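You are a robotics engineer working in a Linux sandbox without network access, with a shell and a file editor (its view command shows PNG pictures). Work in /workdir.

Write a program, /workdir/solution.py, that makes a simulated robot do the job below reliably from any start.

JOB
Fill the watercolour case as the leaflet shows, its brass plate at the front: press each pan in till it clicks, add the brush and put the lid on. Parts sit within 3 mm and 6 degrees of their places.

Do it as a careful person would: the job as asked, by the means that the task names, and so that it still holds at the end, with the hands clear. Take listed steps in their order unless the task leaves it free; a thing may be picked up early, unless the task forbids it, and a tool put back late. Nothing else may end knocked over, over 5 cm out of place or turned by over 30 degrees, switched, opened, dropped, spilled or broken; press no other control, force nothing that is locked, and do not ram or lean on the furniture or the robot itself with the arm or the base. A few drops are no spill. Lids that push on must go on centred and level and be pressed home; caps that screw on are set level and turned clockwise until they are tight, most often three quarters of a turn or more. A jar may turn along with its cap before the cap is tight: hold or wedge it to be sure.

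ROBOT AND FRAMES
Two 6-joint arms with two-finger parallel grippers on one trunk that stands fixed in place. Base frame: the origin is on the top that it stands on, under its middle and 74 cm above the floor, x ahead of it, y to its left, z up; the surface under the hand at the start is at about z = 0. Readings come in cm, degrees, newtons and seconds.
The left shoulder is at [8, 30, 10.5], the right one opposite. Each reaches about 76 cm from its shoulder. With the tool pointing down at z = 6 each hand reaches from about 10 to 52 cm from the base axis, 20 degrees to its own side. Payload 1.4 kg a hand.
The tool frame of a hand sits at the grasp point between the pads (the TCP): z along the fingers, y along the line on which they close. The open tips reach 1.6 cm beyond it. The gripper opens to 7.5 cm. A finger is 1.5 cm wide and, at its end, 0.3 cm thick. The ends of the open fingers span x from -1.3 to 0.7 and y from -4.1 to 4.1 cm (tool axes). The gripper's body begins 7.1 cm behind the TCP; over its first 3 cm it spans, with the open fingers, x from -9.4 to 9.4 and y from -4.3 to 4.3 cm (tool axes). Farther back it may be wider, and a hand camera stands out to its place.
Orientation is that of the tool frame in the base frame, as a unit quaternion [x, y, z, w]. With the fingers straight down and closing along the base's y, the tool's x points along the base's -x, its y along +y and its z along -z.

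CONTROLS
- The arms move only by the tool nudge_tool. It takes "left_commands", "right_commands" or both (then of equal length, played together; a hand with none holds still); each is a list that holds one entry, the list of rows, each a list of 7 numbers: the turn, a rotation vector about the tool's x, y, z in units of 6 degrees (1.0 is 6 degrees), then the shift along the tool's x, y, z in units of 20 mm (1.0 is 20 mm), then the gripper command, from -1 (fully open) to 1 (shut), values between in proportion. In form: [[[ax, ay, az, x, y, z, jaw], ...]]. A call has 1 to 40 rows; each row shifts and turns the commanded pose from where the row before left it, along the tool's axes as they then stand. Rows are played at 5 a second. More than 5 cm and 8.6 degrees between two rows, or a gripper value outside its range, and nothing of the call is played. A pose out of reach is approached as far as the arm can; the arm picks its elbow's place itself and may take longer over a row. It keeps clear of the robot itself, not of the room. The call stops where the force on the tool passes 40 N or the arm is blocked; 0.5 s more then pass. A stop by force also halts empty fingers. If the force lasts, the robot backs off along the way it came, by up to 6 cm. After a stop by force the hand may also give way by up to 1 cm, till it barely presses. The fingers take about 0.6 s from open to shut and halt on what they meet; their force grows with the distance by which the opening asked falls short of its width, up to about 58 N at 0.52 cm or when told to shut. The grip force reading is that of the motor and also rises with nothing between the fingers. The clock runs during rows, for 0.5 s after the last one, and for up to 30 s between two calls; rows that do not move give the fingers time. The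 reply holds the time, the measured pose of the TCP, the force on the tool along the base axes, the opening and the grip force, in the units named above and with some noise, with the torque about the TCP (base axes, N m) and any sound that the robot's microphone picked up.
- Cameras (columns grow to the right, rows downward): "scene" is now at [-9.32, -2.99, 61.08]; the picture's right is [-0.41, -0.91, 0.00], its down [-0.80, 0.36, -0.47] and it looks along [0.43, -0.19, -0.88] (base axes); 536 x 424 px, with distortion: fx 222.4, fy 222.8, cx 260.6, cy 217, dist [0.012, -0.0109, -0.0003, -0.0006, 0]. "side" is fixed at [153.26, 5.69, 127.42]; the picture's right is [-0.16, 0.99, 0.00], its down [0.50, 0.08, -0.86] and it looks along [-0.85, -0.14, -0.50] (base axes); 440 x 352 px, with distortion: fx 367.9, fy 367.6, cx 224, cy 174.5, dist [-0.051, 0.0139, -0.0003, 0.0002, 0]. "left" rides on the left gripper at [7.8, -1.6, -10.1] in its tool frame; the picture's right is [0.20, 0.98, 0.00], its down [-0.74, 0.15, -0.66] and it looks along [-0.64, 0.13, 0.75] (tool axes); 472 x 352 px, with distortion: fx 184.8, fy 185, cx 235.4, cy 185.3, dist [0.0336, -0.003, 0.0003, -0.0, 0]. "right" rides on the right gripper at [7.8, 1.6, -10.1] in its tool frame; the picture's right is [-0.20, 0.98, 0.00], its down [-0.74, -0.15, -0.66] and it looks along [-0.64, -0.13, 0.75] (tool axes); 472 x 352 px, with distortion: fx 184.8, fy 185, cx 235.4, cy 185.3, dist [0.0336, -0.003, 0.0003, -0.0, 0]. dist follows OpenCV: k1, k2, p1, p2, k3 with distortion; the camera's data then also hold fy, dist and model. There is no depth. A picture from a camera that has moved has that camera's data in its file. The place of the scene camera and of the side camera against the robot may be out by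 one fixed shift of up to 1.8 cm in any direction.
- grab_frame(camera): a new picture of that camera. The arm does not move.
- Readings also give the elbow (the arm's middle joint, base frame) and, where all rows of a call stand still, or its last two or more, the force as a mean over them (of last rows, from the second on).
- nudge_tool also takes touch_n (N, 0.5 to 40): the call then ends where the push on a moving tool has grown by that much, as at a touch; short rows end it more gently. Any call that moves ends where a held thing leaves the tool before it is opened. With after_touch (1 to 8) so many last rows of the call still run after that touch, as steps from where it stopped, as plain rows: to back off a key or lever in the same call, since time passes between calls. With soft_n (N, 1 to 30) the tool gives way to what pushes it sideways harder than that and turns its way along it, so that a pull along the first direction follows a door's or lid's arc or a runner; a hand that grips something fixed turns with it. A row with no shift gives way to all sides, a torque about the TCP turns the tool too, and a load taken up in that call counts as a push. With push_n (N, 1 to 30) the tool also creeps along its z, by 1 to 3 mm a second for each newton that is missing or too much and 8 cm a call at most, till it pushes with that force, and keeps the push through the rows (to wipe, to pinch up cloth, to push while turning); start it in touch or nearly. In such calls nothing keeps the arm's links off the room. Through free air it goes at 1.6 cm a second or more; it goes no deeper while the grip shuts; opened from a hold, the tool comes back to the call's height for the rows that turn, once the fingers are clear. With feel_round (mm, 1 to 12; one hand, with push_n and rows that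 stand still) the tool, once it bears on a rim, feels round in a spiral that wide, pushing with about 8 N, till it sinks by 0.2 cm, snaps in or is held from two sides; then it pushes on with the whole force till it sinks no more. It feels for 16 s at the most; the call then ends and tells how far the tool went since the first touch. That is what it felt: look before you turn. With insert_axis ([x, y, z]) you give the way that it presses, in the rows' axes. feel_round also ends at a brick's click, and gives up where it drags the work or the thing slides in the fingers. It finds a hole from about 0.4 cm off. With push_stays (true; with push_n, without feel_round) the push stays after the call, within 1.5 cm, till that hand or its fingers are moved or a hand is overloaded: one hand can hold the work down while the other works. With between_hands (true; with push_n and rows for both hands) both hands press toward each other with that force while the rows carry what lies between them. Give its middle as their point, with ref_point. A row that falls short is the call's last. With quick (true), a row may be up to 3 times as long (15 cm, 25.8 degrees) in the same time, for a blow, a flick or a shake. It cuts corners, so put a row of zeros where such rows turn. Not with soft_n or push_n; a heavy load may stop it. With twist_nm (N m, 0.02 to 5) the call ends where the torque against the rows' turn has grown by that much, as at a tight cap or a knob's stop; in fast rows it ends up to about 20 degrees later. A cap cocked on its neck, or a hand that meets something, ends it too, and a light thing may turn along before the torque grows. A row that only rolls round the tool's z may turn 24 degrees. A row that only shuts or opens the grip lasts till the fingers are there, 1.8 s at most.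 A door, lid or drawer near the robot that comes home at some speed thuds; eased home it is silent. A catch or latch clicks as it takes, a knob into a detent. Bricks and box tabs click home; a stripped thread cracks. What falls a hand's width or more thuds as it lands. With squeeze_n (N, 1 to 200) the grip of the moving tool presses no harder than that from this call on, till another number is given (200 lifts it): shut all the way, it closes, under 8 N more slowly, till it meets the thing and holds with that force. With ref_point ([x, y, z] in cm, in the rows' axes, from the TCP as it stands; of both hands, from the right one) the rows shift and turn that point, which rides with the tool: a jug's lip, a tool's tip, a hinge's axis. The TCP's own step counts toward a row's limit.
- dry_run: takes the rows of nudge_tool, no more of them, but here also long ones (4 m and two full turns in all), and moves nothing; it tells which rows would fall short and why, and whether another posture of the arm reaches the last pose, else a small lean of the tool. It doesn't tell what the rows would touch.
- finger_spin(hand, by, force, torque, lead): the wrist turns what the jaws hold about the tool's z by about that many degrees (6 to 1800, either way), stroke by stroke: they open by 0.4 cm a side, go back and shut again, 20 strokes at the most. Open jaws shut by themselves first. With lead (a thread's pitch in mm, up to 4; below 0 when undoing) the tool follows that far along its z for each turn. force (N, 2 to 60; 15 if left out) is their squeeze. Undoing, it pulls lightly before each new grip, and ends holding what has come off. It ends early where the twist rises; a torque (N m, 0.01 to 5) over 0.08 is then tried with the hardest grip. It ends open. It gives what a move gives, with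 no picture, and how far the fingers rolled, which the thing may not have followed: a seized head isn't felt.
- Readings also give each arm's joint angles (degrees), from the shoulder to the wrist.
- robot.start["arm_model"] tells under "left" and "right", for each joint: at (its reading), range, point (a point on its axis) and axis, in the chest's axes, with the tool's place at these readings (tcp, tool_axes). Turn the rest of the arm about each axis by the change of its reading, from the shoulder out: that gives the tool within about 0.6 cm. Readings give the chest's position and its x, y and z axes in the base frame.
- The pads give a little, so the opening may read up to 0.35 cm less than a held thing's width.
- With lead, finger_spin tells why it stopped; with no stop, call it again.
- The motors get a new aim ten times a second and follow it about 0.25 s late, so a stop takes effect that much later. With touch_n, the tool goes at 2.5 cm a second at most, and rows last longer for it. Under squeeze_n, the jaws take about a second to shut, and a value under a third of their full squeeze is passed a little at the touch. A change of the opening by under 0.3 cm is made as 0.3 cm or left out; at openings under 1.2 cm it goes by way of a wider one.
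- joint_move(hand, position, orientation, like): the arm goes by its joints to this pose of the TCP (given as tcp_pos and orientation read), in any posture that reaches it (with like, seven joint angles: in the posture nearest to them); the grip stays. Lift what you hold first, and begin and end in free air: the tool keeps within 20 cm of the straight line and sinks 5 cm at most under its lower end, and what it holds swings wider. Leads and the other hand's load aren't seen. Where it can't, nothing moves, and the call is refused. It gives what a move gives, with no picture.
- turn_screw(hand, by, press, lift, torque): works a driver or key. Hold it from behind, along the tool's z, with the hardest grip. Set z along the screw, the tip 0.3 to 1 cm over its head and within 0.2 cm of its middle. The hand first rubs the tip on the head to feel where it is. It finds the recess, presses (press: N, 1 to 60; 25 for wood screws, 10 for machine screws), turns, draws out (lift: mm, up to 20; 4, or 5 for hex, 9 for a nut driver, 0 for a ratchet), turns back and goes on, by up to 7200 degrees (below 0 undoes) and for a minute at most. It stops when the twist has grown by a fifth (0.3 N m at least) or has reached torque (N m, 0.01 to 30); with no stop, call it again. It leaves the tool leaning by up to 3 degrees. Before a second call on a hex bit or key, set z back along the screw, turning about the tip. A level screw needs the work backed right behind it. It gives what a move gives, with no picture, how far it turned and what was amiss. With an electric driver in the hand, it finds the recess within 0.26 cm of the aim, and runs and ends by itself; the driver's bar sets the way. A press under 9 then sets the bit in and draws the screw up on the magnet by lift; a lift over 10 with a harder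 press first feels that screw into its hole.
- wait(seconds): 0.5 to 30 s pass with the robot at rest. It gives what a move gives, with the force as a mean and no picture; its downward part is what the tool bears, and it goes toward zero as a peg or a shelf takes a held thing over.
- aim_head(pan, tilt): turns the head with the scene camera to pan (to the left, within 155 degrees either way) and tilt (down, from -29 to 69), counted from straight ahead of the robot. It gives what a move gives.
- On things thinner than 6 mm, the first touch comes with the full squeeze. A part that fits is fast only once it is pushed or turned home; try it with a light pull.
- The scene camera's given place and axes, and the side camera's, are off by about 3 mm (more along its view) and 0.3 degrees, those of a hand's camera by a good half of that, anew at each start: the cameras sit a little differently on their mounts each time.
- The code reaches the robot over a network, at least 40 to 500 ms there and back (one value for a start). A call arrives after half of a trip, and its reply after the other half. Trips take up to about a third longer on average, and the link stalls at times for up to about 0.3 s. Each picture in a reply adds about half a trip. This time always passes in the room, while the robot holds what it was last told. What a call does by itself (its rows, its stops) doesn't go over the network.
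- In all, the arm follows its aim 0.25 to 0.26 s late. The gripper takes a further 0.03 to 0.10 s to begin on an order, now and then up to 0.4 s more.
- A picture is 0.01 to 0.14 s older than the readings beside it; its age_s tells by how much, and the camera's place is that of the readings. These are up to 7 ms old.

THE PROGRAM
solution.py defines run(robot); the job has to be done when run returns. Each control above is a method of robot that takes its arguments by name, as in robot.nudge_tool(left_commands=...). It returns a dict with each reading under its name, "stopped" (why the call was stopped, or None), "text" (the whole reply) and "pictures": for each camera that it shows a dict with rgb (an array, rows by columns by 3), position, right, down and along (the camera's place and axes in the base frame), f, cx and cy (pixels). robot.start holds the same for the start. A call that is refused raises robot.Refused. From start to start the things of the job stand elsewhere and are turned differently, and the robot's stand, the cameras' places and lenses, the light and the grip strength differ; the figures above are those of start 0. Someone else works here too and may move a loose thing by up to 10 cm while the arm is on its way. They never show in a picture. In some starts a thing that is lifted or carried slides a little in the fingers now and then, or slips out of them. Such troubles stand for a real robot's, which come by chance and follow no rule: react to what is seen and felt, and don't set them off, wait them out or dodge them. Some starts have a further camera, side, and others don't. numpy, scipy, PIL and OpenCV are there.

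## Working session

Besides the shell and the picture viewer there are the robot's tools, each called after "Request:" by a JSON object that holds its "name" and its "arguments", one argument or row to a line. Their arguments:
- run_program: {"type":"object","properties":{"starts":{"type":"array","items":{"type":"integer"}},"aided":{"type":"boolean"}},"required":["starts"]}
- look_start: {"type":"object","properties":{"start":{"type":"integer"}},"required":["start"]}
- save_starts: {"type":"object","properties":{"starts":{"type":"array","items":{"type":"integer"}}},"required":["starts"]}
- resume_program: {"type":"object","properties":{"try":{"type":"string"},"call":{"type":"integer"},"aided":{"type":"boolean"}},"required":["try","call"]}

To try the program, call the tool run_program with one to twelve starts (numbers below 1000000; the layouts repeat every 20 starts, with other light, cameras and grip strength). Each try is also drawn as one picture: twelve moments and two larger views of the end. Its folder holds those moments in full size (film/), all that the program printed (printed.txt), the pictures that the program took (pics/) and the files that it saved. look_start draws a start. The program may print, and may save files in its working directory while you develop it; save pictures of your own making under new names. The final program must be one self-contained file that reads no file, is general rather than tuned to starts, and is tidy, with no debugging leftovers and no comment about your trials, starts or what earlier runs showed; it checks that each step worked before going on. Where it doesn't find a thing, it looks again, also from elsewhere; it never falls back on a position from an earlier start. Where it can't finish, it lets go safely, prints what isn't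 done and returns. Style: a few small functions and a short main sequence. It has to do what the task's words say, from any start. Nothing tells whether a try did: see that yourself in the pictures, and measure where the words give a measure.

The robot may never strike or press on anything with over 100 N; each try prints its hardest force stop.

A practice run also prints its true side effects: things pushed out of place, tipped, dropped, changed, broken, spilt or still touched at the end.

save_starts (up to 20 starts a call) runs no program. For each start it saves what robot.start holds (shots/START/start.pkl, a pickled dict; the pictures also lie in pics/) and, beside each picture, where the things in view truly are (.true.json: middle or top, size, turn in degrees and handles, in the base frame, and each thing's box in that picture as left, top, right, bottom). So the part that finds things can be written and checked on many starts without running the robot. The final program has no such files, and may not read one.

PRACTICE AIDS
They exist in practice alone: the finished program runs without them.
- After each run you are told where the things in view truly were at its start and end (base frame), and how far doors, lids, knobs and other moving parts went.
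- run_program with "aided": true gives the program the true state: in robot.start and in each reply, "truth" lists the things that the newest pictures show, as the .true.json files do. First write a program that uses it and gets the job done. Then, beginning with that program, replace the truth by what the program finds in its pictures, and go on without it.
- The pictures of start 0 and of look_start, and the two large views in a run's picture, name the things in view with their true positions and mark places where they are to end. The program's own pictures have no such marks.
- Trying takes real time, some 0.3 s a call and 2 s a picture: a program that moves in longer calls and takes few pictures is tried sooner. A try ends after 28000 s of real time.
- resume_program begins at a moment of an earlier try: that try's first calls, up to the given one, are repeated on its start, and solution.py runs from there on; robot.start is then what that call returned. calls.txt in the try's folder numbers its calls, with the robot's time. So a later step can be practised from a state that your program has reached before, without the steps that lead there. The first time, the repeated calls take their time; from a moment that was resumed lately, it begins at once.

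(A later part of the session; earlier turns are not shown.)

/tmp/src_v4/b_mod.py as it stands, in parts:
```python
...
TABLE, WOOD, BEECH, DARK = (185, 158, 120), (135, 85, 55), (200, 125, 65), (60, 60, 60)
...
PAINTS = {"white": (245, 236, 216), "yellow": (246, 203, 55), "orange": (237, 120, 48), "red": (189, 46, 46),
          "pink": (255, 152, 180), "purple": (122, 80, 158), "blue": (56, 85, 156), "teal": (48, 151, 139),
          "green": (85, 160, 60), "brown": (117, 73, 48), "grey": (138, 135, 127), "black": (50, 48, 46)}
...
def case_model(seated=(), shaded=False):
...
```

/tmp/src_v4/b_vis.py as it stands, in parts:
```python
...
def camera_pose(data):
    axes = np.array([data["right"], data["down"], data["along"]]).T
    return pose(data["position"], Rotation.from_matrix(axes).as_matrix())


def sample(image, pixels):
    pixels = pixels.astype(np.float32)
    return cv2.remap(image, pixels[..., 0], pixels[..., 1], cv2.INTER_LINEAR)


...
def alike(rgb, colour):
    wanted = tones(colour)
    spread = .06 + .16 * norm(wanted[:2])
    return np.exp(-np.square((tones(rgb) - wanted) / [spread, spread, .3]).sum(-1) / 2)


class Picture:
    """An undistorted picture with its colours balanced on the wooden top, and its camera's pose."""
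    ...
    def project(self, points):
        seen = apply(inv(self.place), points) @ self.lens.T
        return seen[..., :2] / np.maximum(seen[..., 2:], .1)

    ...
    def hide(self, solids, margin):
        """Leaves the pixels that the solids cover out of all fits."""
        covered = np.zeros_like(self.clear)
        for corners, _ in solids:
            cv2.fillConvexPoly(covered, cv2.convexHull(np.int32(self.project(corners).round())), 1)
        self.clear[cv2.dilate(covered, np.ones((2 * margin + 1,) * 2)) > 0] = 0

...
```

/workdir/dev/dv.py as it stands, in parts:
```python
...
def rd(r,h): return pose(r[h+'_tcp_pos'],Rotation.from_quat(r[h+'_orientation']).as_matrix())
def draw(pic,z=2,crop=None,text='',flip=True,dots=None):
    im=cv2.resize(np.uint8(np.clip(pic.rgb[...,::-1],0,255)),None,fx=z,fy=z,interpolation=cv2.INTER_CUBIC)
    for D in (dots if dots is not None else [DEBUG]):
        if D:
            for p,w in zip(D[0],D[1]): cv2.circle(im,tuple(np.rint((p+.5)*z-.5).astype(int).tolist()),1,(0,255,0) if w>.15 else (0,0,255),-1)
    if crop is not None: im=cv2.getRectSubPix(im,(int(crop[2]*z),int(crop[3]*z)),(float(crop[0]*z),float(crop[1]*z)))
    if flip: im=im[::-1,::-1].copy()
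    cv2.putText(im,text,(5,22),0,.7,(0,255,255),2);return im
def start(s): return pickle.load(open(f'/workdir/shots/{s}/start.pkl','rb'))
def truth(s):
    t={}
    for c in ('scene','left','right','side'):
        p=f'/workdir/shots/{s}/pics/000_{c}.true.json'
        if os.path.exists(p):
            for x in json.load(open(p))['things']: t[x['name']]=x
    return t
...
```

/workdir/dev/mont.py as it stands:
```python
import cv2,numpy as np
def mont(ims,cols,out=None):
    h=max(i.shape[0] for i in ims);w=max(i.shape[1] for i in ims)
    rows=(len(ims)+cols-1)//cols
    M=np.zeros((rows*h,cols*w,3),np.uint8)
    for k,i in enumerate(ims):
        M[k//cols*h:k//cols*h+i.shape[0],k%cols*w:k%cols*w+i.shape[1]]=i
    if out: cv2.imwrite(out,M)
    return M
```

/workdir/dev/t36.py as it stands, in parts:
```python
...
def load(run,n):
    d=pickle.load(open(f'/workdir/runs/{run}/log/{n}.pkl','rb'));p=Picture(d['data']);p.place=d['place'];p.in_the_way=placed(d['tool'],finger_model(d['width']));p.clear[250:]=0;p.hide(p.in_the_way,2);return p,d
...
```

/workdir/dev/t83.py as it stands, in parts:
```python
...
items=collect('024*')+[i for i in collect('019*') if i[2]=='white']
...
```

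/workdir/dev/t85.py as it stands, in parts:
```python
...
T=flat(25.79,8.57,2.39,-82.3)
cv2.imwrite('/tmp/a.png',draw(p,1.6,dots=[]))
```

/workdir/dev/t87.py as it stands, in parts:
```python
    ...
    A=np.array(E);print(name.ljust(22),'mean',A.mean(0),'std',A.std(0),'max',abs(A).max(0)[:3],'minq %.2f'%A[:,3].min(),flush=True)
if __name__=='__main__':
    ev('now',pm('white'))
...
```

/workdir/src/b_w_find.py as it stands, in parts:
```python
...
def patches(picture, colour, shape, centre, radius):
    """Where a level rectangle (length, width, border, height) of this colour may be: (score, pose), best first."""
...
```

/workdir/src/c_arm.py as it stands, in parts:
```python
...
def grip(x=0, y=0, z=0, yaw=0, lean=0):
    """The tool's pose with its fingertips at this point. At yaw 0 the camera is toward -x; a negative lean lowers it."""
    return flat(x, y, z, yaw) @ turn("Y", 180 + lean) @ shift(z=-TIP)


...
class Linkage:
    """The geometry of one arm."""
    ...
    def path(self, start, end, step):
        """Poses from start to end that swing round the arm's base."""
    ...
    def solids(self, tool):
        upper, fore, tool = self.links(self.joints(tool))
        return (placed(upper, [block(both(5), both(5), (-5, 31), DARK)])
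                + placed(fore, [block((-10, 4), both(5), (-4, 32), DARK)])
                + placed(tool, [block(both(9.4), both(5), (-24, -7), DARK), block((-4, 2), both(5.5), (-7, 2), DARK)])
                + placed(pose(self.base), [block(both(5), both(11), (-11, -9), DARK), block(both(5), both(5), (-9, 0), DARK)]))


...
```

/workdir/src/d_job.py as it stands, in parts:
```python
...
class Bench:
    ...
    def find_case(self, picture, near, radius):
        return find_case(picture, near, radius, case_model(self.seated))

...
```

```bash
cd /workdir && cat dev/dv.py dev/hook.py dev/sub.py dev/mk.sh; ls shots | wc -l; ls runs | tail -30; ls runs/027_start118 runs/027_start118/pics | head -60
```

```text
import sys,pickle,json,time,os
DEBUG=[]
for f in sorted(os.listdir('/workdir/src')):
    if f[0]<'x': exec(compile(open('/workdir/src/'+f).read().replace('np.mean(weight > .15)\n','np.mean(weight > .15);DEBUG[:] = pixels + expected[:, None] * across, weight, found - expected, own, across\n'),f,'exec'))
from mont import mont
np.set_printoptions(precision=2,suppress=True,linewidth=200)
def rd(r,h): return pose(r[h+'_tcp_pos'],Rotation.from_quat(r[h+'_orientation']).as_matrix())
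def draw(pic,z=2,crop=None,text='',flip=True,dots=None):
    im=cv2.resize(np.uint8(np.clip(pic.rgb[...,::-1],0,255)),None,fx=z,fy=z,interpolation=cv2.INTER_CUBIC)
    for D in (dots if dots is not None else [DEBUG]):
        if D:
            for p,w in zip(D[0],D[1]): cv2.circle(im,tuple(np.rint((p+.5)*z-.5).astype(int).tolist()),1,(0,255,0) if w>.15 else (0,0,255),-1)
    if crop is not None: im=cv2.getRectSubPix(im,(int(crop[2]*z),int(crop[3]*z)),(float(crop[0]*z),float(crop[1]*z)))
    if flip: im=im[::-1,::-1].copy()
    cv2.putText(im,text,(5,22),0,.7,(0,255,255),2);return im
def start(s): return pickle.load(open(f'/workdir/shots/{s}/start.pkl','rb'))
def truth(s):
    t={}
    for c in ('scene','left','right','side'):
        p=f'/workdir/shots/{s}/pics/000_{c}.true.json'
        if os.path.exists(p):
            for x in json.load(open(p))['things']: t[x['name']]=x
    return t
def refine(items,make,g,keys,iters=4,play=(3,3,3,2,2,2),spacing=.25,sg=.3):
    """items: [pic,pose,around]; returns refined geometry. The prior on poses stays at the first guess."""
    g=dict(g);first=[i[1] for i in items]
    for it in range(iters):
        H=np.eye(len(keys))/sg**2;b=np.zeros(len(keys));qs=[]
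        for item,T0 in zip(items,first):
            pic,T,ar=item[:3];S=make(g,item);T,q=fit(pic,T0,S,play,ar,(8,3,3),spacing);item[1]=T;qs.append(q)
            if q<.3: continue
            px,w,r,own,n=DEBUG;P=edge_points(S,spacing)[0]
            from scipy.spatial import cKDTree
            idx=cKDTree(P).query(own)[1];u=pic.project(apply(T,own))
            pr=lambda T,P:((pic.project(apply(T,P))-u)*n).sum(1)
            Jp=np.stack([pr(T@twist(e),own)*1e3 for e in np.eye(6)*1e-3],1);Jg=[]
            for k in keys:
                P2=edge_points(make({**g,k:g[k]+1e-6},item),spacing)[0]
                if len(P2)!=len(P): P2=2*P-edge_points(make({**g,k:g[k]-1e-6},item),spacing)[0]
                Jg.append(pr(T,own+(P2-P)[idx]*1e3)*1e3)
            Jg=np.array(Jg).T;W=w[:,None];Pr=np.diag(1/np.square(play))
            A=inv(Jp.T@(W*Jp)+Pr);C=Jg.T@(W*Jp)
            H+=Jg.T@(W*Jg)-C@A@C.T;b+=Jg.T@(w*r)-C@A@(Jp.T@(w*r)-Pr@untwist(inv(T0)@T))
        for k,v in zip(keys,np.linalg.solve(H,b)): g[k]+=v
        print(it,round(np.mean(qs),3),{k:round(float(g[k]),3) for k in keys})
    return g

# ======== dev hooks
import sys,pickle,os,time,traceback
np.set_printoptions(precision=2,suppress=True,linewidth=200,legacy='1.25')
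def xyzy(T): return 'None' if T is None else '[%.2f %.2f %.2f | %.1f t%.1f]'%(*T[:3,3],yaw_of(T),tilt_of(T))
class Spy:
    def __init__(s,r): s.r=r;s.start=r.start;s.truth={t['name']:t for t in r.start.get('truth',[])};s.Refused=r.Refused;s.n=0;s.t=0;s.f=open('trace.txt','w',buffering=1)
    def __getattr__(s,k):
        def f(**a):
            r=getattr(s.r,k)(**a);s.n+=1;s.last=r;s.t=r.get('time_s',s.t)
            for t in r.get('truth',[]) or []: s.truth[t['name']]=t
            if k=='nudge_tool':
                h='left' if 'left_commands' in a else 'right';rows=a[h+'_commands'][0]
                ex=[l for l in r['text'].split('\n') if not l.startswith(('left_','right_','chest','head','time_s','stops so far','right joints','left joints','hardest'))]
                s.f.write(f"{s.n} t{r['time_s']} {h} n{len(rows)} { {k:v for k,v in a.items() if 'commands' not in k} or ''} p{r[h+'_tcp_pos']} F{r[h+'_contact_force']} g{r[h+'_finger_gap']} {ex or ''}\n")
            return r
        return f
SPY=[None];DEPTH=[0];BENCH=[None]
def say(*a): SPY[0].f.write('  '*DEPTH[0]+'# '+' '.join(map(str,a))+'\n')
def tru(n):
    t=[v for k,v in SPY[0].truth.items() if n in k]
    return (t[0]['centre'],t[0]['yaw'],t[0]['tilt']) if t else ''
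CUR=['']
def rel(n):
    t=[v for k,v in SPY[0].truth.items() if n in k];c=SPY[0].truth.get('watercolour case')
    return (apply(inv(flat(*c['centre'][:2],0,c['yaw'])),t[0]['centre']),wrap(t[0]['yaw']-c['yaw']),t[0]['tilt']) if t and c else ''
def finally_truth(name,a):
    if name in("brush_offset","add_pan","fit_in",'bring_pan_near','press_with_fingertips','add_brush','add_lid'): say('truth',name,CUR[0],tru(CUR[0]),'rel',rel(CUR[0]))
def wrapfn(name):
    f=globals()[name]
    def g(*a,**k):
        say('>',name,SPY[0].n,*[x if isinstance(x,(str,int)) else xyzy(x) for x in a if isinstance(x,(str,int)) or getattr(x,'shape',0)==(4,4)])
        if name in('add_pan','add_brush','add_lid') and not DEPTH[0]:
            b=a[0];st={k:v for k,v in vars(b).items() if k not in('robot','left','right')}
            for h in('left','right'): st[h]={k:v for k,v in vars(getattr(b,h)).items() if k!='robot'};pass
            pickle.dump(st,open(f'state{SPY[0].n}.pkl','wb'))
        if name.startswith('add_'): CUR[0]=a[1]+' w' if name=='add_pan' else name[4:]
        DEPTH[0]+=1
        try: r=f(*a,**k)
        except Trouble as e: say('TROUBLE',name,e);finally_truth(name,a);raise
        finally: DEPTH[0]-=1
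        finally_truth(name,a)
        if r is not None or name.startswith('find'): say('<',name,xyzy(r) if r is None or getattr(r,'shape',0)==(4,4) else r)
        return r
    g.__name__=name;globals()[name]=g
for n in 'get_bearings shift_case better_place take_pan bring_pan_near fit_in press_with_fingertips drag_pan approach_pan slide_brush brush_offset lid_is_home add_pan take_brush add_brush add_lid let_go take_lid view_case'.split():
    if n in globals(): wrapfn(n)
_fit=fit;QUIET=[0];PICS=[]
def fit(picture,guess,solids,*a,**k):
    T,q=_fit(picture,guess,solids,*a,**k)
    if not QUIET[0]: say('fit',len(solids),'q%.2f'%q,xyzy(T),'d',untwist(inv(guess)@T))
    return T,q
def quiet(name):
    f=globals()[name]
    def g(*a,**k):
        QUIET[0]+=1
        try: r=f(*a,**k)
        finally: QUIET[0]-=1
        say(name,xyzy(r))
        return r
    globals()[name]=g
for n in('find_case','find_lid','find_brush'): quiet(n)
_look=Arm.look
def look(self):
    p=_look(self);d=SPY[0].last['pictures'][self.hand]
    os.makedirs('log',exist_ok=True);pickle.dump(dict(data=d,place=p.place,tool=self.tool(),width=self.width,held=self.held,case=BENCH[0].case,seated=list(BENCH[0].seated),truth=dict(SPY[0].truth)),open(f'log/{SPY[0].n}.pkl','wb'))
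    say('look',SPY[0].n,self.hand,xyzy(self.tool()),'off',self.offsets);return p
Arm.look=look
_move=Arm.move;MOVES=[]
def move(self,*t,**k):
    q0=self.joints(self.reading);a0=self.joints(self.aim);sag=0
    try: _move(self,*t,**k)
    finally:
        MOVES.append((SPY[0].n,self.hand,k.get('free',True),q0,a0,self.joints(t[-1])-self.offsets,self.joints(self.aim),self.joints(self.reading),sag))
        say('miss',(self.tool()-t[-1])[:3,3]) if k.get('step',1)<3 else None
Arm.move=move
_init=Bench.__init__
def init(self,robot): _init(self,robot);BENCH[0]=self
Bench.__init__=init
_run=run
def run(robot):
    SPY[0]=Spy(robot);t0=time.process_time()
    try: (globals().get('experiment') or _run)(SPY[0])
    except Exception: print(traceback.format_exc()[-900:]);say(traceback.format_exc())
    pickle.dump(MOVES,open('moves.pkl','wb'));say('END cpu',round(time.process_time()-t0))
def sub(p,old,new):
    s=open(p).read();assert s.count(old)==1,(p,old,s.count(old));open(p,'w').write(s.replace(old,new))
def between(p,a,b,new):
    s=open(p).read();assert s.count(a)==1,(a,s.count(a));i=s.index(a);k=s.index(b,i);open(p,'w').write(s[:i]+new+s[k:])
g,m,v,f,a,j=['/workdir/src/'+x+'.py' for x in('a_geo','b_mod','b_vis','b_w_find','c_arm','d_job')]
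cd /workdir; (cat src/*.py; for f in "$@"; do cat $f; done) > solution.py
40
023_start54
023_start57
024_start100
024_start101
024_start102
024_start103
024_start40
024_start41
024_start55
024_start59
025_start104
025_start105
025_start106
025_start107
025_start108
025_start109
025_start110
025_start111
026_start100
026_start104
026_start107
026_start111
027_start112
027_start113
027_start114
027_start115
027_start116
027_start117
027_start118
027_start119
runs/027_start118:
calls.txt
film
film.png
log
moves.pkl
pics
printed.txt
solution.py
state13.pkl
state23.pkl
state34.pkl
state44.pkl
state56.pkl
state60.pkl
state64.pkl
state75.pkl
trace.txt

runs/027_start118/pics:
000_left.json
000_left.png
000_right.json
000_right.png
000_scene.json
000_scene.png
000_side.json
000_side.png
002_scene.json
002_scene.png
005_right.json
005_right.png
007_right.json
007_right.png
010_scene.json
010_scene.png
011_scene.json
011_scene.png
013_right.json
013_right.png
016_scene.json
016_scene.png
017_scene.json
017_scene.png
020_right.json
020_right.png
022_right.json
022_right.png
025_right.json
025_right.png
029_left.json
029_left.png
033_scene.json
033_scene.png
036_right.json
036_right.png
038_right.json
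038_right.png
041_right.json
041_right.png
```

View /workdir/runs/027_start118/pics/016_scene.png

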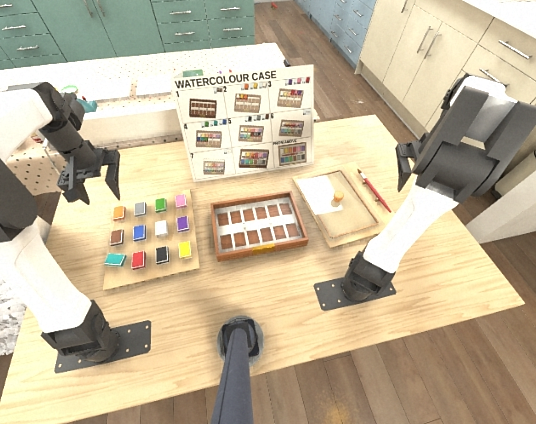

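```bash
cd /workdir && cat runs/027_start118/pics/016_scene.json | head -c 700; echo; head -40 runs/027_start118/trace.txt | cut -c1-200; ls shots | tr '\n' ' '; python3 - <<'E'
import sys;sys.path.insert(0,'dev')
from dv import *
t=truth(18)
for k,v in t.items(): print(k,v.get('centre'),v.get('yaw'),v.get('size'))
E
```

```text
{"position": [-8.1, -1.72, 61.81], "right": [-0.2122, -0.9772, 0.0], "down": [-0.8126, 0.1764, -0.5555], "along": [0.5428, -0.1179, -0.8315], "f": 243.3, "cx": 260.6, "cy": 217.0, "fy": 243.7, "dist": [0.012, -0.0109, -0.0003, -0.0006, 0], "model": "radial", "age_s": 0.052}
# > get_bearings 0
  # fit 2 q1.00 [-0.18 -0.17 -0.17 | 0.0 t0.0] d [-0.   -0.    0.   -0.18 -0.17 -0.17]
  # fit 2 q0.93 [-0.01 0.13 -0.11 | -0.0 t0.0] d [ 0.   -0.   -0.   -0.01  0.13 -0.11]
1 t3.0 right n12  p[25.84, -51.95, 10.44] F[2.4, -3.0, 1.0] g7.5 
  # find_case [29.00 -8.64 -0.08 | -90.8 t0.4]
3 t9.5 right n18  p[28.75, -8.44, 11.87] F[-2.6, -2.7, -1.1] g7.5 
  # look 4 right [28.77 -8.46 11.88 | -137.1 t179.2] off [0. 0. 0. 0. 0. 0.]
  # find_case [29.37 -11.08 0.38 | -92.0 t3.3]
5 t13.2 right n9  p[29.73, -10.57, 8.95] F[2.5, 0.8, 0.8] g7.5 
  # look 6 right [29.96 -10.20 8.66 | -100.1 t179.5] off [-0.71 -1.49  2.03 -3.19 -1.72 -0.33]
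  # fit 15 q0.85 [29.92 -10.10 0.10 | -92.3 t0.4] d [0.42 0.07 0.12 0.01 0.12 0.02]
7 t17.6 right n18  p[25.75, -51.82, 10.87] F[0.2, 0.2, -2.2] g7.5 
  # find_case [29.01 -8.64 -0.10 | -90.8 t0.4]
  # find_lid [20.53 -16.57 0.68 | 88.7 t0.7]
10 t24.5 right n12  p[26.2, -25.49, 12.16] F[3.0, -0.6, 1.1] g7.5 
  # look 11 right [26.54 -25.17 11.62 | -166.5 t179.4] off [-0.68 -1.44  2.11 -3.18 -1.91 -0.84]
  # find_brush [33.45 -48.20 2.37 | 5.9 t0.3]
12 t27.9 right n12  p[25.5, -52.09, 11.29] F[-2.1, 3.0, -1.1] g7.5 
  # find_case [29.86 -10.09 0.03 | -90.8 t0.4]
# > add_pan 13 orange
  # find_case [29.84 -10.08 0.06 | -90.8 t0.5]
15 t36.5 right n17  p[29.46, -10.18, 12.1] F[-2.2, -2.5, -2.1] g7.5 
  # look 16 right [29.73 -9.77 11.83 | -139.8 t179.4] off [-0.68 -1.44  2.11 -3.18 -1.91 -0.84]
  # fit 4 q0.65 [29.86 -2.24 2.22 | -2.3 t173.7] d [ 0.79  6.2   2.23  0.36 -0.85  1.08]
  # fit 4 q0.79 [29.78 -2.12 2.26 | -1.8 t173.1] d [-0.04  0.65 -0.54 -0.08 -0.11 -0.05]
  # fit 4 q0.66 [29.66 -9.27 2.08 | -1.7 t174.7] d [ 0.26  5.25  1.66  0.48 -1.15  1.22]
  # fit 4 q0.77 [29.52 -9.34 2.32 | -1.8 t171.7] d [ 0.03  3.    0.08 -0.12  0.08 -0.25]
  # fit 4 q0.62 [29.14 -18.02 2.78 | -1.4 t179.4] d [ 0.44 -0.41  1.4  -0.03  0.27  0.52]
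  # fit 4 q0.51 [29.52 -18.39 1.78 | -1.5 t176.7] d [0.07 3.66 0.09 0.39 0.37 0.99]
  # fit 4 q0.16 [49.68 -20.76 3.74 | -101.8 t177.7] d [ 0.33  2.31 11.76  0.34 -0.17 -0.44]
  # fit 4 q0.20 [49.68 -20.74 3.75 | -103.0 t175.4] d [-0.03  2.32  1.2  -0.01  0.   -0.  ]
  # fit 4 q0.20 [51.15 -20.57 2.44 | -13.0 t178.1] d [ 0.71  1.73  2.99 -0.06 -0.17  0.86]
  # fit 4 q0.16 [51.07 -20.55 2.25 | -13.9 t178.8] d [-0.39 -0.59  0.93 -0.09 -0.    0.19]
17 t40.7 right n14  p[29.7, -10.64, 11.72] F[2.5, 2.3, 1.1] g7.5 
  # look 18 right [29.94 -10.30 11.59 | 149.9 t179.4] off [-0.68 -1.44  2.11 -3.18 -1.91 -0.84]
  # fit 4 q0.32 [30.04 -2.11 2.10 | -2.1 t178.1] d [ 0.18  1.86  2.11  0.54 -0.31  1.2 ]
  # fit 4 q0.68 [29.91 -1.94 2.38 | -2.0 t175.6] d [ 0.28  2.49 -0.08 -0.13 -0.16 -0.28]
  # fit 4 q0.56 [29.78 -9.22 2.00 | -2.5 t176.3] d [ 0.07  3.69  2.46  0.61 -0.53  1.3 ]
  # fit 4 q0.56 [29.67 -9.20 2.26 | -2.4 t175.7] d [-0.02  0.61 -0.01 -0.1  -0.02 -0.27]
  # fit 4 q0.69 [28.96 -15.86 3.47 | -1.9 t179.5] d [ 0.19  0.5   1.91 -0.21  0.44 -0.17]
0 1 10 11 12 13 14 15 16 17 18 19 2 20 21 22 23 24 25 26 27 28 29 3 30 31 32 33 34 35 36 37 38 39 4 5 6 7 8 9 watercolour case [29.1, -9.7, 1.9] -91.0 [25.0, 17.8, 3.8]
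round watercolour brush [34.0, -48.2, 2.2] -84.0 [1.1, 1.1, 19.0]
clear case lid [32.7, -35.6, 2.7] 6.0 [25.0, 17.6, 3.6]
teal watercolour pan [26.1, 28.9, 1.9] -17.0 [3.0, 4.4, 1.9]
red watercolour pan [24.7, 23.0, 1.9] -88.0 [3.0, 4.4, 1.9]
black watercolour pan [24.9, 17.0, 1.9] -88.0 [3.0, 4.4, 1.9]
yellow watercolour pan [25.1, 11.0, 1.9] -88.0 [3.0, 4.4, 1.9]
brown watercolour pan [33.0, 29.3, 1.9] -88.0 [3.0, 4.4, 1.9]
blue watercolour pan [33.2, 23.3, 1.9] -88.0 [3.0, 4.4, 1.9]
white watercolour pan [33.4, 17.3, 1.9] -88.0 [3.0, 4.4, 1.9]
purple watercolour pan [33.6, 11.3, 1.9] -88.0 [3.0, 4.4, 1.9]
orange watercolour pan [41.5, 29.6, 1.9] -88.0 [3.0, 4.4, 1.9]
grey watercolour pan [41.7, 23.6, 1.9] -88.0 [3.0, 4.4, 1.9]
green watercolour pan [41.9, 17.6, 1.9] -88.0 [3.0, 4.4, 1.9]
pink watercolour pan [42.1, 11.6, 1.9] -88.0 [3.0, 4.4, 1.9]
paint pan board [33.3, 20.3, 0.5] -88.0 [24.0, 28.0, 0.9]
```

```bash
cd /workdir && cat > dev/t90.py <<'E'
from dv import *
from PIL import Image
def scene(run,n):
    d=json.load(open(f'{run}/pics/{n}_scene.json'));d['rgb']=np.array(Image.open(f'{run}/pics/{n}_scene.png').convert('RGB'));return d
def left_tool(run):
    d=json.load(open(f'{run}/pics/000_left.json'))
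    s=start(0);m=inv(rd(s,'left'))@camera_pose(s['pictures']['left'])
    return camera_pose(d)@inv(m)
if __name__=='__main__':
    run='runs/027_start118';p=Picture(scene(run,'016'));p.place[:3,3]+=[.85,-1.45,.13]
    L,R=Linkage('left'),Linkage('right');t=left_tool(run);print(t[:3,3])
    print([ (round(s,2),w[:2,3]) for s,w in patches(p,PAINTS['orange'],(4.1,2.7,9,2.8),np.array([30,18.]),23)[:4]])
    p.hide(L.solids(t)+R.solids(grip(25.7,-52,9,-20)),0)
    print([ (round(s,2),w[:2,3]) for s,w in patches(p,PAINTS['orange'],(4.1,2.7,9,2.8),np.array([30,18.]),23)[:4]])
    print(p.rgb[210:216,116:122].mean((0,1)))
    p.rgb*=(.5+.5*p.clear[...,None])
    cv2.imwrite('/tmp/a.png',draw(p,4,(240,210,340,170),flip=False,dots=[]))
E
python3 dev/t90.py
```

```text
[39.83 29.45 11.65]
[]
[]
[289.42 223.24 114.07]
```

View /tmp/a.png

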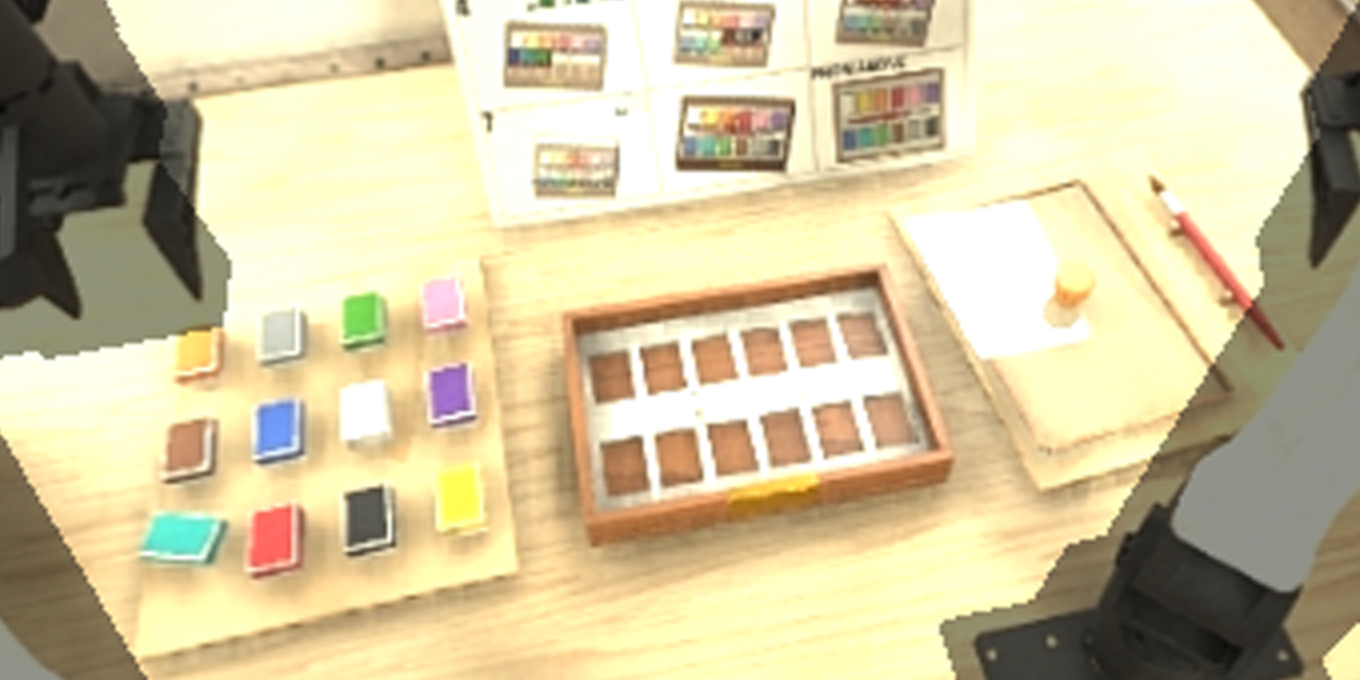

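```bash
cd /workdir && cat > dev/t91.py <<'E'
from t90 import *
import glob
def gain(data,region=None):
    rgb=np.float32(data['rgb']);c=rgb[::4,::4].reshape(-1,3);g=np.ones(3)
    for _ in range(3):
        w=alike(c*g,TABLE);g=g*TABLE/np.median((c*g)[w>=np.quantile(w,.75)],axis=0)
    return g
def table_colour(data):
    p=Picture(data);pts=np.dstack(np.meshgrid(np.arange(8,48,1.),np.arange(-50,35,1.),0))
    px=p.project(pts);v=sample(p.clear,px)>0
    return np.median(sample(cv2.undistort(np.float32(data['rgb']),p.lens,np.array(data['dist'])),px)[v],axis=0)
seen=set()
for run in sorted(glob.glob('runs/*'),reverse=True):
    s=int(run.split('start')[1])
    if s in seen: continue
    sc=sorted(glob.glob(run+'/pics/*_scene.png'))
    if len(sc)<3: continue
    seen.add(s)
    d=scene(run,sc[1].split('/')[-1][:-10]);g=gain(d);t=table_colour(d)
    G=[gain(pickle.load(open(f,'rb'))['data']) for f in sorted(glob.glob(run+'/log/*.pkl'))[::6] if pickle.load(open(f,'rb'))['tool'][1,3]<5]
    G=np.array(G).reshape(-1,3)
    print(s,'head',g,'balanced table',(t*g).round(),'hand',len(G),G.mean(1).min().round(2) if len(G) else '',G.mean(1).max().round(2) if len(G) else '')
E
python3 dev/t91.py | sort -n | cut -c1-110
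```

```text
0 head [1.05 1.05 1.02] balanced table [172. 146. 111.] hand 14 1.0 1.23
1 head [1.05 1.05 1.  ] balanced table [171. 145. 111.] hand 18 0.92 1.17
2 head [1.18 1.17 1.08] balanced table [173. 146. 112.] hand 10 0.95 1.25
4 head [1.06 1.07 1.08] balanced table [178. 151. 116.] hand 3 1.14 1.29
5 head [1.08 1.07 1.07] balanced table [170. 145. 112.] hand 4 0.94 1.0
10 head [0.92 0.91 0.92] balanced table [167. 143. 109.] hand 17 0.77 0.96
12 head [1.14 1.15 1.19] balanced table [172. 145. 112.] hand 15 1.11 1.47
14 head [1.18 1.18 1.17] balanced table [166. 140. 108.] hand 14 0.98 1.19
16 head [1.03 1.05 1.02] balanced table [158. 135. 105.] hand 8 1.03 1.25
18 head [0.98 0.98 0.98] balanced table [168. 142. 110.] hand 5 0.96 1.25
40 head [1.18 1.15 1.1 ] balanced table [174. 148. 112.] hand 12 0.99 1.31
41 head [0.98 0.99 0.95] balanced table [167. 142. 109.] hand 14 0.84 1.07
42 head [1.13 1.13 1.09] balanced table [176. 150. 115.] hand 5 1.12 1.4
43 head [1.12 1.14 1.18] balanced table [179. 152. 118.] hand 14 1.07 1.5
44 head [0.94 1.   1.03] balanced table [168. 142. 107.] hand 24 0.85 1.06
45 head [1.16 1.22 1.22] balanced table [175. 148. 114.] hand 9 0.93 1.32
46 head [1.17 1.16 1.13] balanced table [165. 139. 106.] hand 18 1.01 1.23
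47 head [1.1  1.14 1.19] balanced table [166. 141. 108.] hand 11 0.97 1.18
48 head [0.96 0.95 0.9 ] balanced table [171. 146. 111.] hand 23 0.76 0.96
49 head [1.06 1.01 0.92] balanced table [170. 145. 111.] hand 20 0.73 1.22
50 head [1.22 1.17 1.11] balanced table [179. 152. 117.] hand 5 1.16 1.27
51 head [1.06 1.05 1.09] balanced table [174. 149. 113.] hand 15 0.84 1.23
52 head [1.15 1.16 1.13] balanced table [168. 142. 108.] hand 13 1.2 1.49
53 head [1.11 1.09 1.05] balanced table [170. 144. 109.] hand 18 0.97 1.16
54 head [1.25 1.26 1.22] balanced table [158. 134. 103.] hand 24 1.03 1.4
55 head [1.12 1.13 1.12] balanced table [166. 141. 107.] hand 14 0.84 1.09
56 head [1.09 1.07 1.04] balanced table [167. 143. 109.] hand 14 0.92 1.16
57 head [1.13 1.15 1.13] balanced table [171. 144. 111.] hand 18 0.99 1.27
58 head [1.22 1.18 1.11] balanced table [168. 142. 109.] hand 10 1.0 1.19
59 head [1.14 1.1  1.06] balanced table [176. 150. 114.] hand 13 0.9 1.22
100 head [1.2  1.16 1.11] balanced table [180. 153. 117.] hand 2 1.06 1.17
101 head [1.02 1.02 1.02] balanced table [171. 144. 110.] hand 14 1.01 1.26
102 head [0.92 0.92 0.93] balanced table [170. 145. 111.] hand 8 0.87 1.08
103 head [1.17 1.18 1.15] balanced table [174. 147. 112.] hand 15 1.03 1.38
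104 head [1.09 1.14 1.14] balanced table [169. 142. 107.] hand 3 1.11 1.18
105 head [1.05 1.05 1.04] balanced table [167. 143. 110.] hand 11 1.08 1.22
106 head [1.13 1.18 1.18] balanced table [166. 141. 108.] hand 10 1.04 1.28
107 head [0.97 0.93 0.92] balanced table [174. 147. 112.] hand 6 0.99 1.13
108 head [1.17 1.22 1.19] balanced table [174. 148. 113.] hand 13 1.0 1.28
109 head [1.16 1.07 1.  ] balanced table [173. 148. 113.] hand 11 1.01 1.19
110 head [2.5  2.59 2.61] balanced table [165. 139. 104.] hand 5 1.08 1.24
111 head [1.13 1.14 1.14] balanced table [173. 146. 112.] hand 6 1.22 1.45
112 head [1.02 0.98 0.94] balanced table [175. 149. 114.] hand 12 0.84 1.12
113 head [1.07 1.07 1.07] balanced table [175. 150. 115.] hand 10 0.84 1.11
114 head [1.02 1.04 1.  ] balanced table [158. 135. 103.] hand 11 1.03 1.31
115 head [1.16 1.19 1.22] balanced table [175. 148. 113.] hand 14 1.07 1.39
116 head [1.12 1.12 1.12] balanced table [175. 150. 117.] hand 11 0.99 1.2
117 head [1.11 1.07 1.01] balanced table [175. 149. 113.] hand 12 0.9 1.07
118 head [1.14 1.15 1.1 ] balanced table [271. 237. 176.] hand 4 0.97 1.06
119 head [1.19 1.21 1.25] balanced table [172. 145. 111.] hand 13 1.09 1.39
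```

Request:
{"name": "save_starts", "arguments": {
  "starts": [110,118,200,201,202,203,204,205,206,207,208,209,210,211,212,213,214,215,216,217]
}}

```text
shots/110: start.pkl, pics/000_scene.true.json, pics/000_right.true.json, pics/000_left.true.json, pics/000_side.true.json
shots/118: start.pkl, pics/000_scene.true.json, pics/000_right.true.json, pics/000_left.true.json, pics/000_side.true.json
shots/200: start.pkl, pics/000_scene.true.json, pics/000_right.true.json, pics/000_left.true.json, pics/000_side.true.json
shots/201: start.pkl, pics/000_scene.true.json, pics/000_right.true.json, pics/000_left.true.json, pics/000_side.true.json
shots/202: start.pkl, pics/000_scene.true.json, pics/000_right.true.json, pics/000_left.true.json, pics/000_side.true.json
shots/203: start.pkl, pics/000_scene.true.json, pics/000_right.true.json, pics/000_left.true.json, pics/000_side.true.json
shots/204: start.pkl, pics/000_scene.true.json, pics/000_right.true.json, pics/000_left.true.json, pics/000_side.true.json
shots/205: start.pkl, pics/000_scene.true.json, pics/000_right.true.json, pics/000_left.true.json, pics/000_side.true.json
shots/206: start.pkl, pics/000_scene.true.json, pics/000_right.true.json, pics/000_left.true.json, pics/000_side.true.json
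shots/207: start.pkl, pics/000_scene.true.json, pics/000_right.true.json, pics/000_left.true.json, pics/000_side.true.json
shots/208: start.pkl, pics/000_scene.true.json, pics/000_right.true.json, pics/000_left.true.json, pics/000_side.true.json
shots/209: start.pkl, pics/000_scene.true.json, pics/000_right.true.json, pics/000_left.true.json, pics/000_side.true.json
shots/210: start.pkl, pics/000_scene.true.json, pics/000_right.true.json, pics/000_left.true.json, pics/000_side.true.json
shots/211: start.pkl, pics/000_scene.true.json, pics/000_right.true.json, pics/000_left.true.json, pics/000_side.true.json
shots/212: start.pkl, pics/000_scene.true.json, pics/000_right.true.json, pics/000_left.true.json, pics/000_side.true.json
shots/213: start.pkl, pics/000_scene.true.json, pics/000_right.true.json, pics/000_left.true.json, pics/000_side.true.json
shots/214: start.pkl, pics/000_scene.true.json, pics/000_right.true.json, pics/000_left.true.json, pics/000_side.true.json
shots/215: start.pkl, pics/000_scene.true.json, pics/000_right.true.json, pics/000_left.true.json, pics/000_side.true.json
shots/216: start.pkl, pics/000_scene.true.json, pics/000_right.true.json, pics/000_left.true.json, pics/000_side.true.json
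shots/217: start.pkl, pics/000_scene.true.json, pics/000_right.true.json, pics/000_left.true.json, pics/000_side.true.json
```

Request:
{"name": "save_starts", "arguments": {
  "starts": [218,219,220,221,222,223,224,225,226,227,228,229,230,231,232,233,234,235,236,237]
}}

```text
shots/218: start.pkl, pics/000_scene.true.json, pics/000_right.true.json, pics/000_left.true.json, pics/000_side.true.json
shots/219: start.pkl, pics/000_scene.true.json, pics/000_right.true.json, pics/000_left.true.json, pics/000_side.true.json
shots/220: start.pkl, pics/000_scene.true.json, pics/000_right.true.json, pics/000_left.true.json, pics/000_side.true.json
shots/221: start.pkl, pics/000_scene.true.json, pics/000_right.true.json, pics/000_left.true.json, pics/000_side.true.json
shots/222: start.pkl, pics/000_scene.true.json, pics/000_right.true.json, pics/000_left.true.json, pics/000_side.true.json
shots/223: start.pkl, pics/000_scene.true.json, pics/000_right.true.json, pics/000_left.true.json, pics/000_side.true.json
shots/224: start.pkl, pics/000_scene.true.json, pics/000_right.true.json, pics/000_left.true.json, pics/000_side.true.json
shots/225: start.pkl, pics/000_scene.true.json, pics/000_right.true.json, pics/000_left.true.json, pics/000_side.true.json
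shots/226: start.pkl, pics/000_scene.true.json, pics/000_right.true.json, pics/000_left.true.json, pics/000_side.true.json
shots/227: start.pkl, pics/000_scene.true.json, pics/000_right.true.json, pics/000_left.true.json, pics/000_side.true.json
shots/228: start.pkl, pics/000_scene.true.json, pics/000_right.true.json, pics/000_left.true.json, pics/000_side.true.json
shots/229: start.pkl, pics/000_scene.true.json, pics/000_right.true.json, pics/000_left.true.json, pics/000_side.true.json
shots/230: start.pkl, pics/000_scene.true.json, pics/000_right.true.json, pics/000_left.true.json, pics/000_side.true.json
shots/231: start.pkl, pics/000_scene.true.json, pics/000_right.true.json, pics/000_left.true.json, pics/000_side.true.json
shots/232: start.pkl, pics/000_scene.true.json, pics/000_right.true.json, pics/000_left.true.json, pics/000_side.true.json
shots/233: start.pkl, pics/000_scene.true.json, pics/000_right.true.json, pics/000_left.true.json, pics/000_side.true.json
shots/234: start.pkl, pics/000_scene.true.json, pics/000_right.true.json, pics/000_left.true.json, pics/000_side.true.json
shots/235: start.pkl, pics/000_scene.true.json, pics/000_right.true.json, pics/000_left.true.json, pics/000_side.true.json
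shots/236: start.pkl, pics/000_scene.true.json, pics/000_right.true.json, pics/000_left.true.json, pics/000_side.true.json
shots/237: start.pkl, pics/000_scene.true.json, pics/000_right.true.json, pics/000_left.true.json, pics/000_side.true.json
```

Request:
{"name": "save_starts", "arguments": {
  "starts": [238,239,240,241,242,243,244,245,246,247,248,249,250,251,252,253,254,255,256,257]
}}

```text
shots/238: start.pkl, pics/000_scene.true.json, pics/000_right.true.json, pics/000_left.true.json, pics/000_side.true.json
shots/239: start.pkl, pics/000_scene.true.json, pics/000_right.true.json, pics/000_left.true.json, pics/000_side.true.json
shots/240: start.pkl, pics/000_scene.true.json, pics/000_right.true.json, pics/000_left.true.json, pics/000_side.true.json
shots/241: start.pkl, pics/000_scene.true.json, pics/000_right.true.json, pics/000_left.true.json, pics/000_side.true.json
shots/242: start.pkl, pics/000_scene.true.json, pics/000_right.true.json, pics/000_left.true.json, pics/000_side.true.json
shots/243: start.pkl, pics/000_scene.true.json, pics/000_right.true.json, pics/000_left.true.json, pics/000_side.true.json
shots/244: start.pkl, pics/000_scene.true.json, pics/000_right.true.json, pics/000_left.true.json, pics/000_side.true.json
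shots/245: start.pkl, pics/000_scene.true.json, pics/000_right.true.json, pics/000_left.true.json, pics/000_side.true.json
shots/246: start.pkl, pics/000_scene.true.json, pics/000_right.true.json, pics/000_left.true.json, pics/000_side.true.json
shots/247: start.pkl, pics/000_scene.true.json, pics/000_right.true.json, pics/000_left.true.json, pics/000_side.true.json
shots/248: start.pkl, pics/000_scene.true.json, pics/000_right.true.json, pics/000_left.true.json, pics/000_side.true.json
shots/249: start.pkl, pics/000_scene.true.json, pics/000_right.true.json, pics/000_left.true.json, pics/000_side.true.json
shots/250: start.pkl, pics/000_scene.true.json, pics/000_right.true.json, pics/000_left.true.json, pics/000_side.true.json
shots/251: start.pkl, pics/000_scene.true.json, pics/000_right.true.json, pics/000_left.true.json, pics/000_side.true.json
shots/252: start.pkl, pics/000_scene.true.json, pics/000_right.true.json, pics/000_left.true.json, pics/000_side.true.json
shots/253: start.pkl, pics/000_scene.true.json, pics/000_right.true.json, pics/000_left.true.json, pics/000_side.true.json
shots/254: start.pkl, pics/000_scene.true.json, pics/000_right.true.json, pics/000_left.true.json, pics/000_side.true.json
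shots/255: start.pkl, pics/000_scene.true.json, pics/000_right.true.json, pics/000_left.true.json, pics/000_side.true.json
shots/256: start.pkl, pics/000_scene.true.json, pics/000_right.true.json, pics/000_left.true.json, pics/000_side.true.json
shots/257: start.pkl, pics/000_scene.true.json, pics/000_right.true.json, pics/000_left.true.json, pics/000_side.true.json
```

```bash
cd /workdir && cat > dev/t92.py <<'E'
from t90 import *
def med(data):
    p=Picture(data);pts=np.dstack(np.meshgrid(np.arange(8,48,1.),np.arange(-50,35,1.),0))
    px=p.project(pts);v=sample(p.clear,px)>0
    if data['f']<200: v&=px[...,1]<250
    return np.median(sample(cv2.undistort(np.float32(data['rgb']),p.lens,np.array(data['dist'])),px)[v],axis=0)
S=sorted(map(int,os.listdir('shots')));R={}
for s in S:
    d=start(s);R[s]=[med(d['pictures'][c]) for c in('scene','left','right')]
A=np.array([R[s] for s in S])
for k,c in enumerate(('scene','left','right')):
    b=A[:,k,0];o=np.argsort(b);print(c,'median',np.median(b),'low',[(S[i],int(b[i])) for i in o[:6]],'high',[(S[i],int(b[i])) for i in o[-6:]])
    r=A[:,k,0]/A[:,k,2];print('   R/B',np.sort(r)[[0,1,2,len(r)//2,-3,-2,-1]])
E
python3 dev/t92.py; cat dev/mont.py
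```

```text
scene median 147.18881 low [(110, 64), (210, 117), (8, 118), (38, 118), (19, 120), (241, 124)] high [(212, 181), (10, 182), (229, 184), (215, 193), (235, 196), (118, 235)]
   R/B [1.33 1.35 1.35 1.52 1.66 1.68 1.77]
left median 154.09894 low [(220, 118), (210, 121), (2, 125), (3, 126), (17, 127), (39, 128)] high [(1, 191), (14, 192), (34, 193), (16, 203), (229, 223), (26, 234)]
   R/B [1.26 1.26 1.29 1.5  1.68 1.69 1.78]
right median 157.46143 low [(30, 95), (210, 111), (25, 122), (36, 122), (214, 124), (23, 127)] high [(19, 192), (253, 198), (215, 203), (251, 209), (224, 219), (201, 224)]
   R/B [1.2  1.22 1.25 1.45 1.67 1.7  1.7 ]
import cv2,numpy as np
def mont(ims,cols,out=None):
    h=max(i.shape[0] for i in ims);w=max(i.shape[1] for i in ims)
    rows=(len(ims)+cols-1)//cols
    M=np.zeros((rows*h,cols*w,3),np.uint8)
    for k,i in enumerate(ims):
        M[k//cols*h:k//cols*h+i.shape[0],k%cols*w:k%cols*w+i.shape[1]]=i
    if out: cv2.imwrite(out,M)
    return M
```

```bash
cd /workdir && python3 - <<'E'
import sys;sys.path.insert(0,'dev')
from mont import mont;import cv2
L=[(110,'scene'),(118,'scene'),(26,'left'),(30,'right'),(201,'right'),(229,'left')]
ims=[]
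for s,c in L:
    im=cv2.imread(f'shots/{s}/pics/000_{c}.png');im=cv2.resize(im,(420,320));cv2.putText(im,f'{s} {c}',(5,20),0,.7,(0,255,255),2);ims.append(im)
mont(ims,3,'/tmp/a.png')
E
ls runs/025_start110/pics | grep scene.png | head -5
```

```text
000_scene.png
002_scene.png
010_scene.png
011_scene.png
016_scene.png
```

View /tmp/a.png

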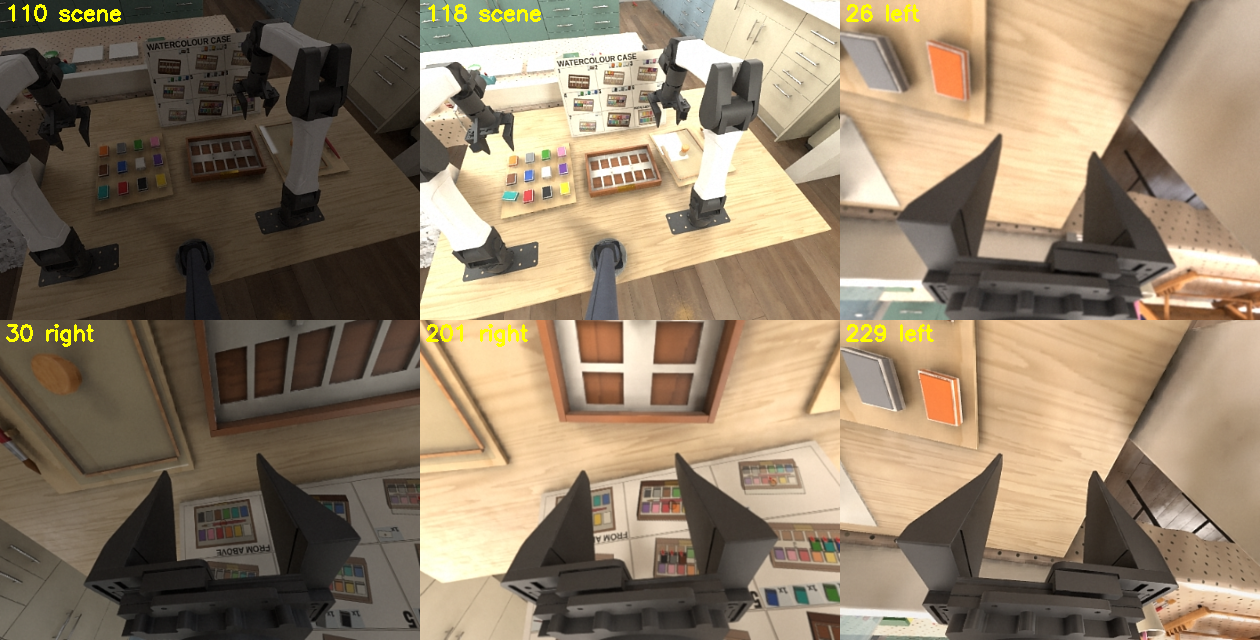

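```bash
cd /workdir && cp -r src /tmp/src_v5 && cat > dev/t93.py <<'E'
# raw pan colours in head pictures at several exposures
from t90 import *
for s in (110,18,38,218,238,118,235,215):
    d=start(s)['pictures']['scene'];t=truth(s);p=Picture(d);raw=cv2.undistort(np.float32(d['rgb']),p.lens,np.array(d['dist']))
    case=find_case(p,np.array(t['watercolour case']['centre'][:2]),10,case_model())
    err=np.zeros(3) if case is None else case[:3,3]-[*t['watercolour case']['centre'][:2],0]
    out=[]
    for c in ('white','yellow','orange','pink','grey','brown','black'):
        x=np.array(t[c+' watercolour pan']['centre'])+[0,0,.9]+err
        out.append(c[:3]+str(np.int32(np.median(sample(raw,p.project(x+np.dstack(np.meshgrid([-.5,0,.5],[-.5,0,.5],0)))).reshape(-1,3),0))))
    print(s,err,*out)
E
python3 dev/t93.py
```

```text
110 [ 0.8  -1.27 -0.06] whi[87 81 76] yel[87 68 14] ora[89 40 13] pin[92 51 63] gre[46 43 42] bro[40 22 13] bla[13 12 11]
18 [-0.52  1.35 -0.18] whi[225 217 201] yel[216 178  51] ora[248 136  70] pin[210 124 148] gre[136 134 130] bro[125  85  64] bla[55 52 51]
38 [ 2.04 -0.42 -0.24] whi[163 150 139] yel[164 129  34] ora[183  92  44] pin[160  88 107] gre[96 91 88] bro[88 55 41] bla[37 34 33]
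218 [-0.1   1.93  0.2 ] whi[216 210 209] yel[221 183  55] ora[236 128  67] pin[208 122 159] gre[127 127 133] bro[117  78  63] bla[52 50 53]
238 [-0.77 -0.83  0.16] whi[191 185 178] yel[190 155  44] ora[215 115  59] pin[182 105 133] gre[114 112 113] bro[106  70  54] bla[44 42 44]
118 [-0.12  1.07 -0.05] whi[254 254 254] yel[254 254  75] ora[253 193 101] pin[253 178 214] gre[189 191 186] bro[179 126  98] bla[80 79 77]
235 [ 1.49  1.19 -0.1 ] whi[254 254 253] yel[254 226  72] ora[224 114  52] pin[254 177 211] gre[155 152 150] bro[124  76  50] bla[67 64 63]
215 [ 1.82  0.35 -0.32] whi[254 254 240] yel[254 222  69] ora[238 121  52] pin[254 175 206] gre[157 154 149] bro[124  77  51] bla[69 67 64]
```

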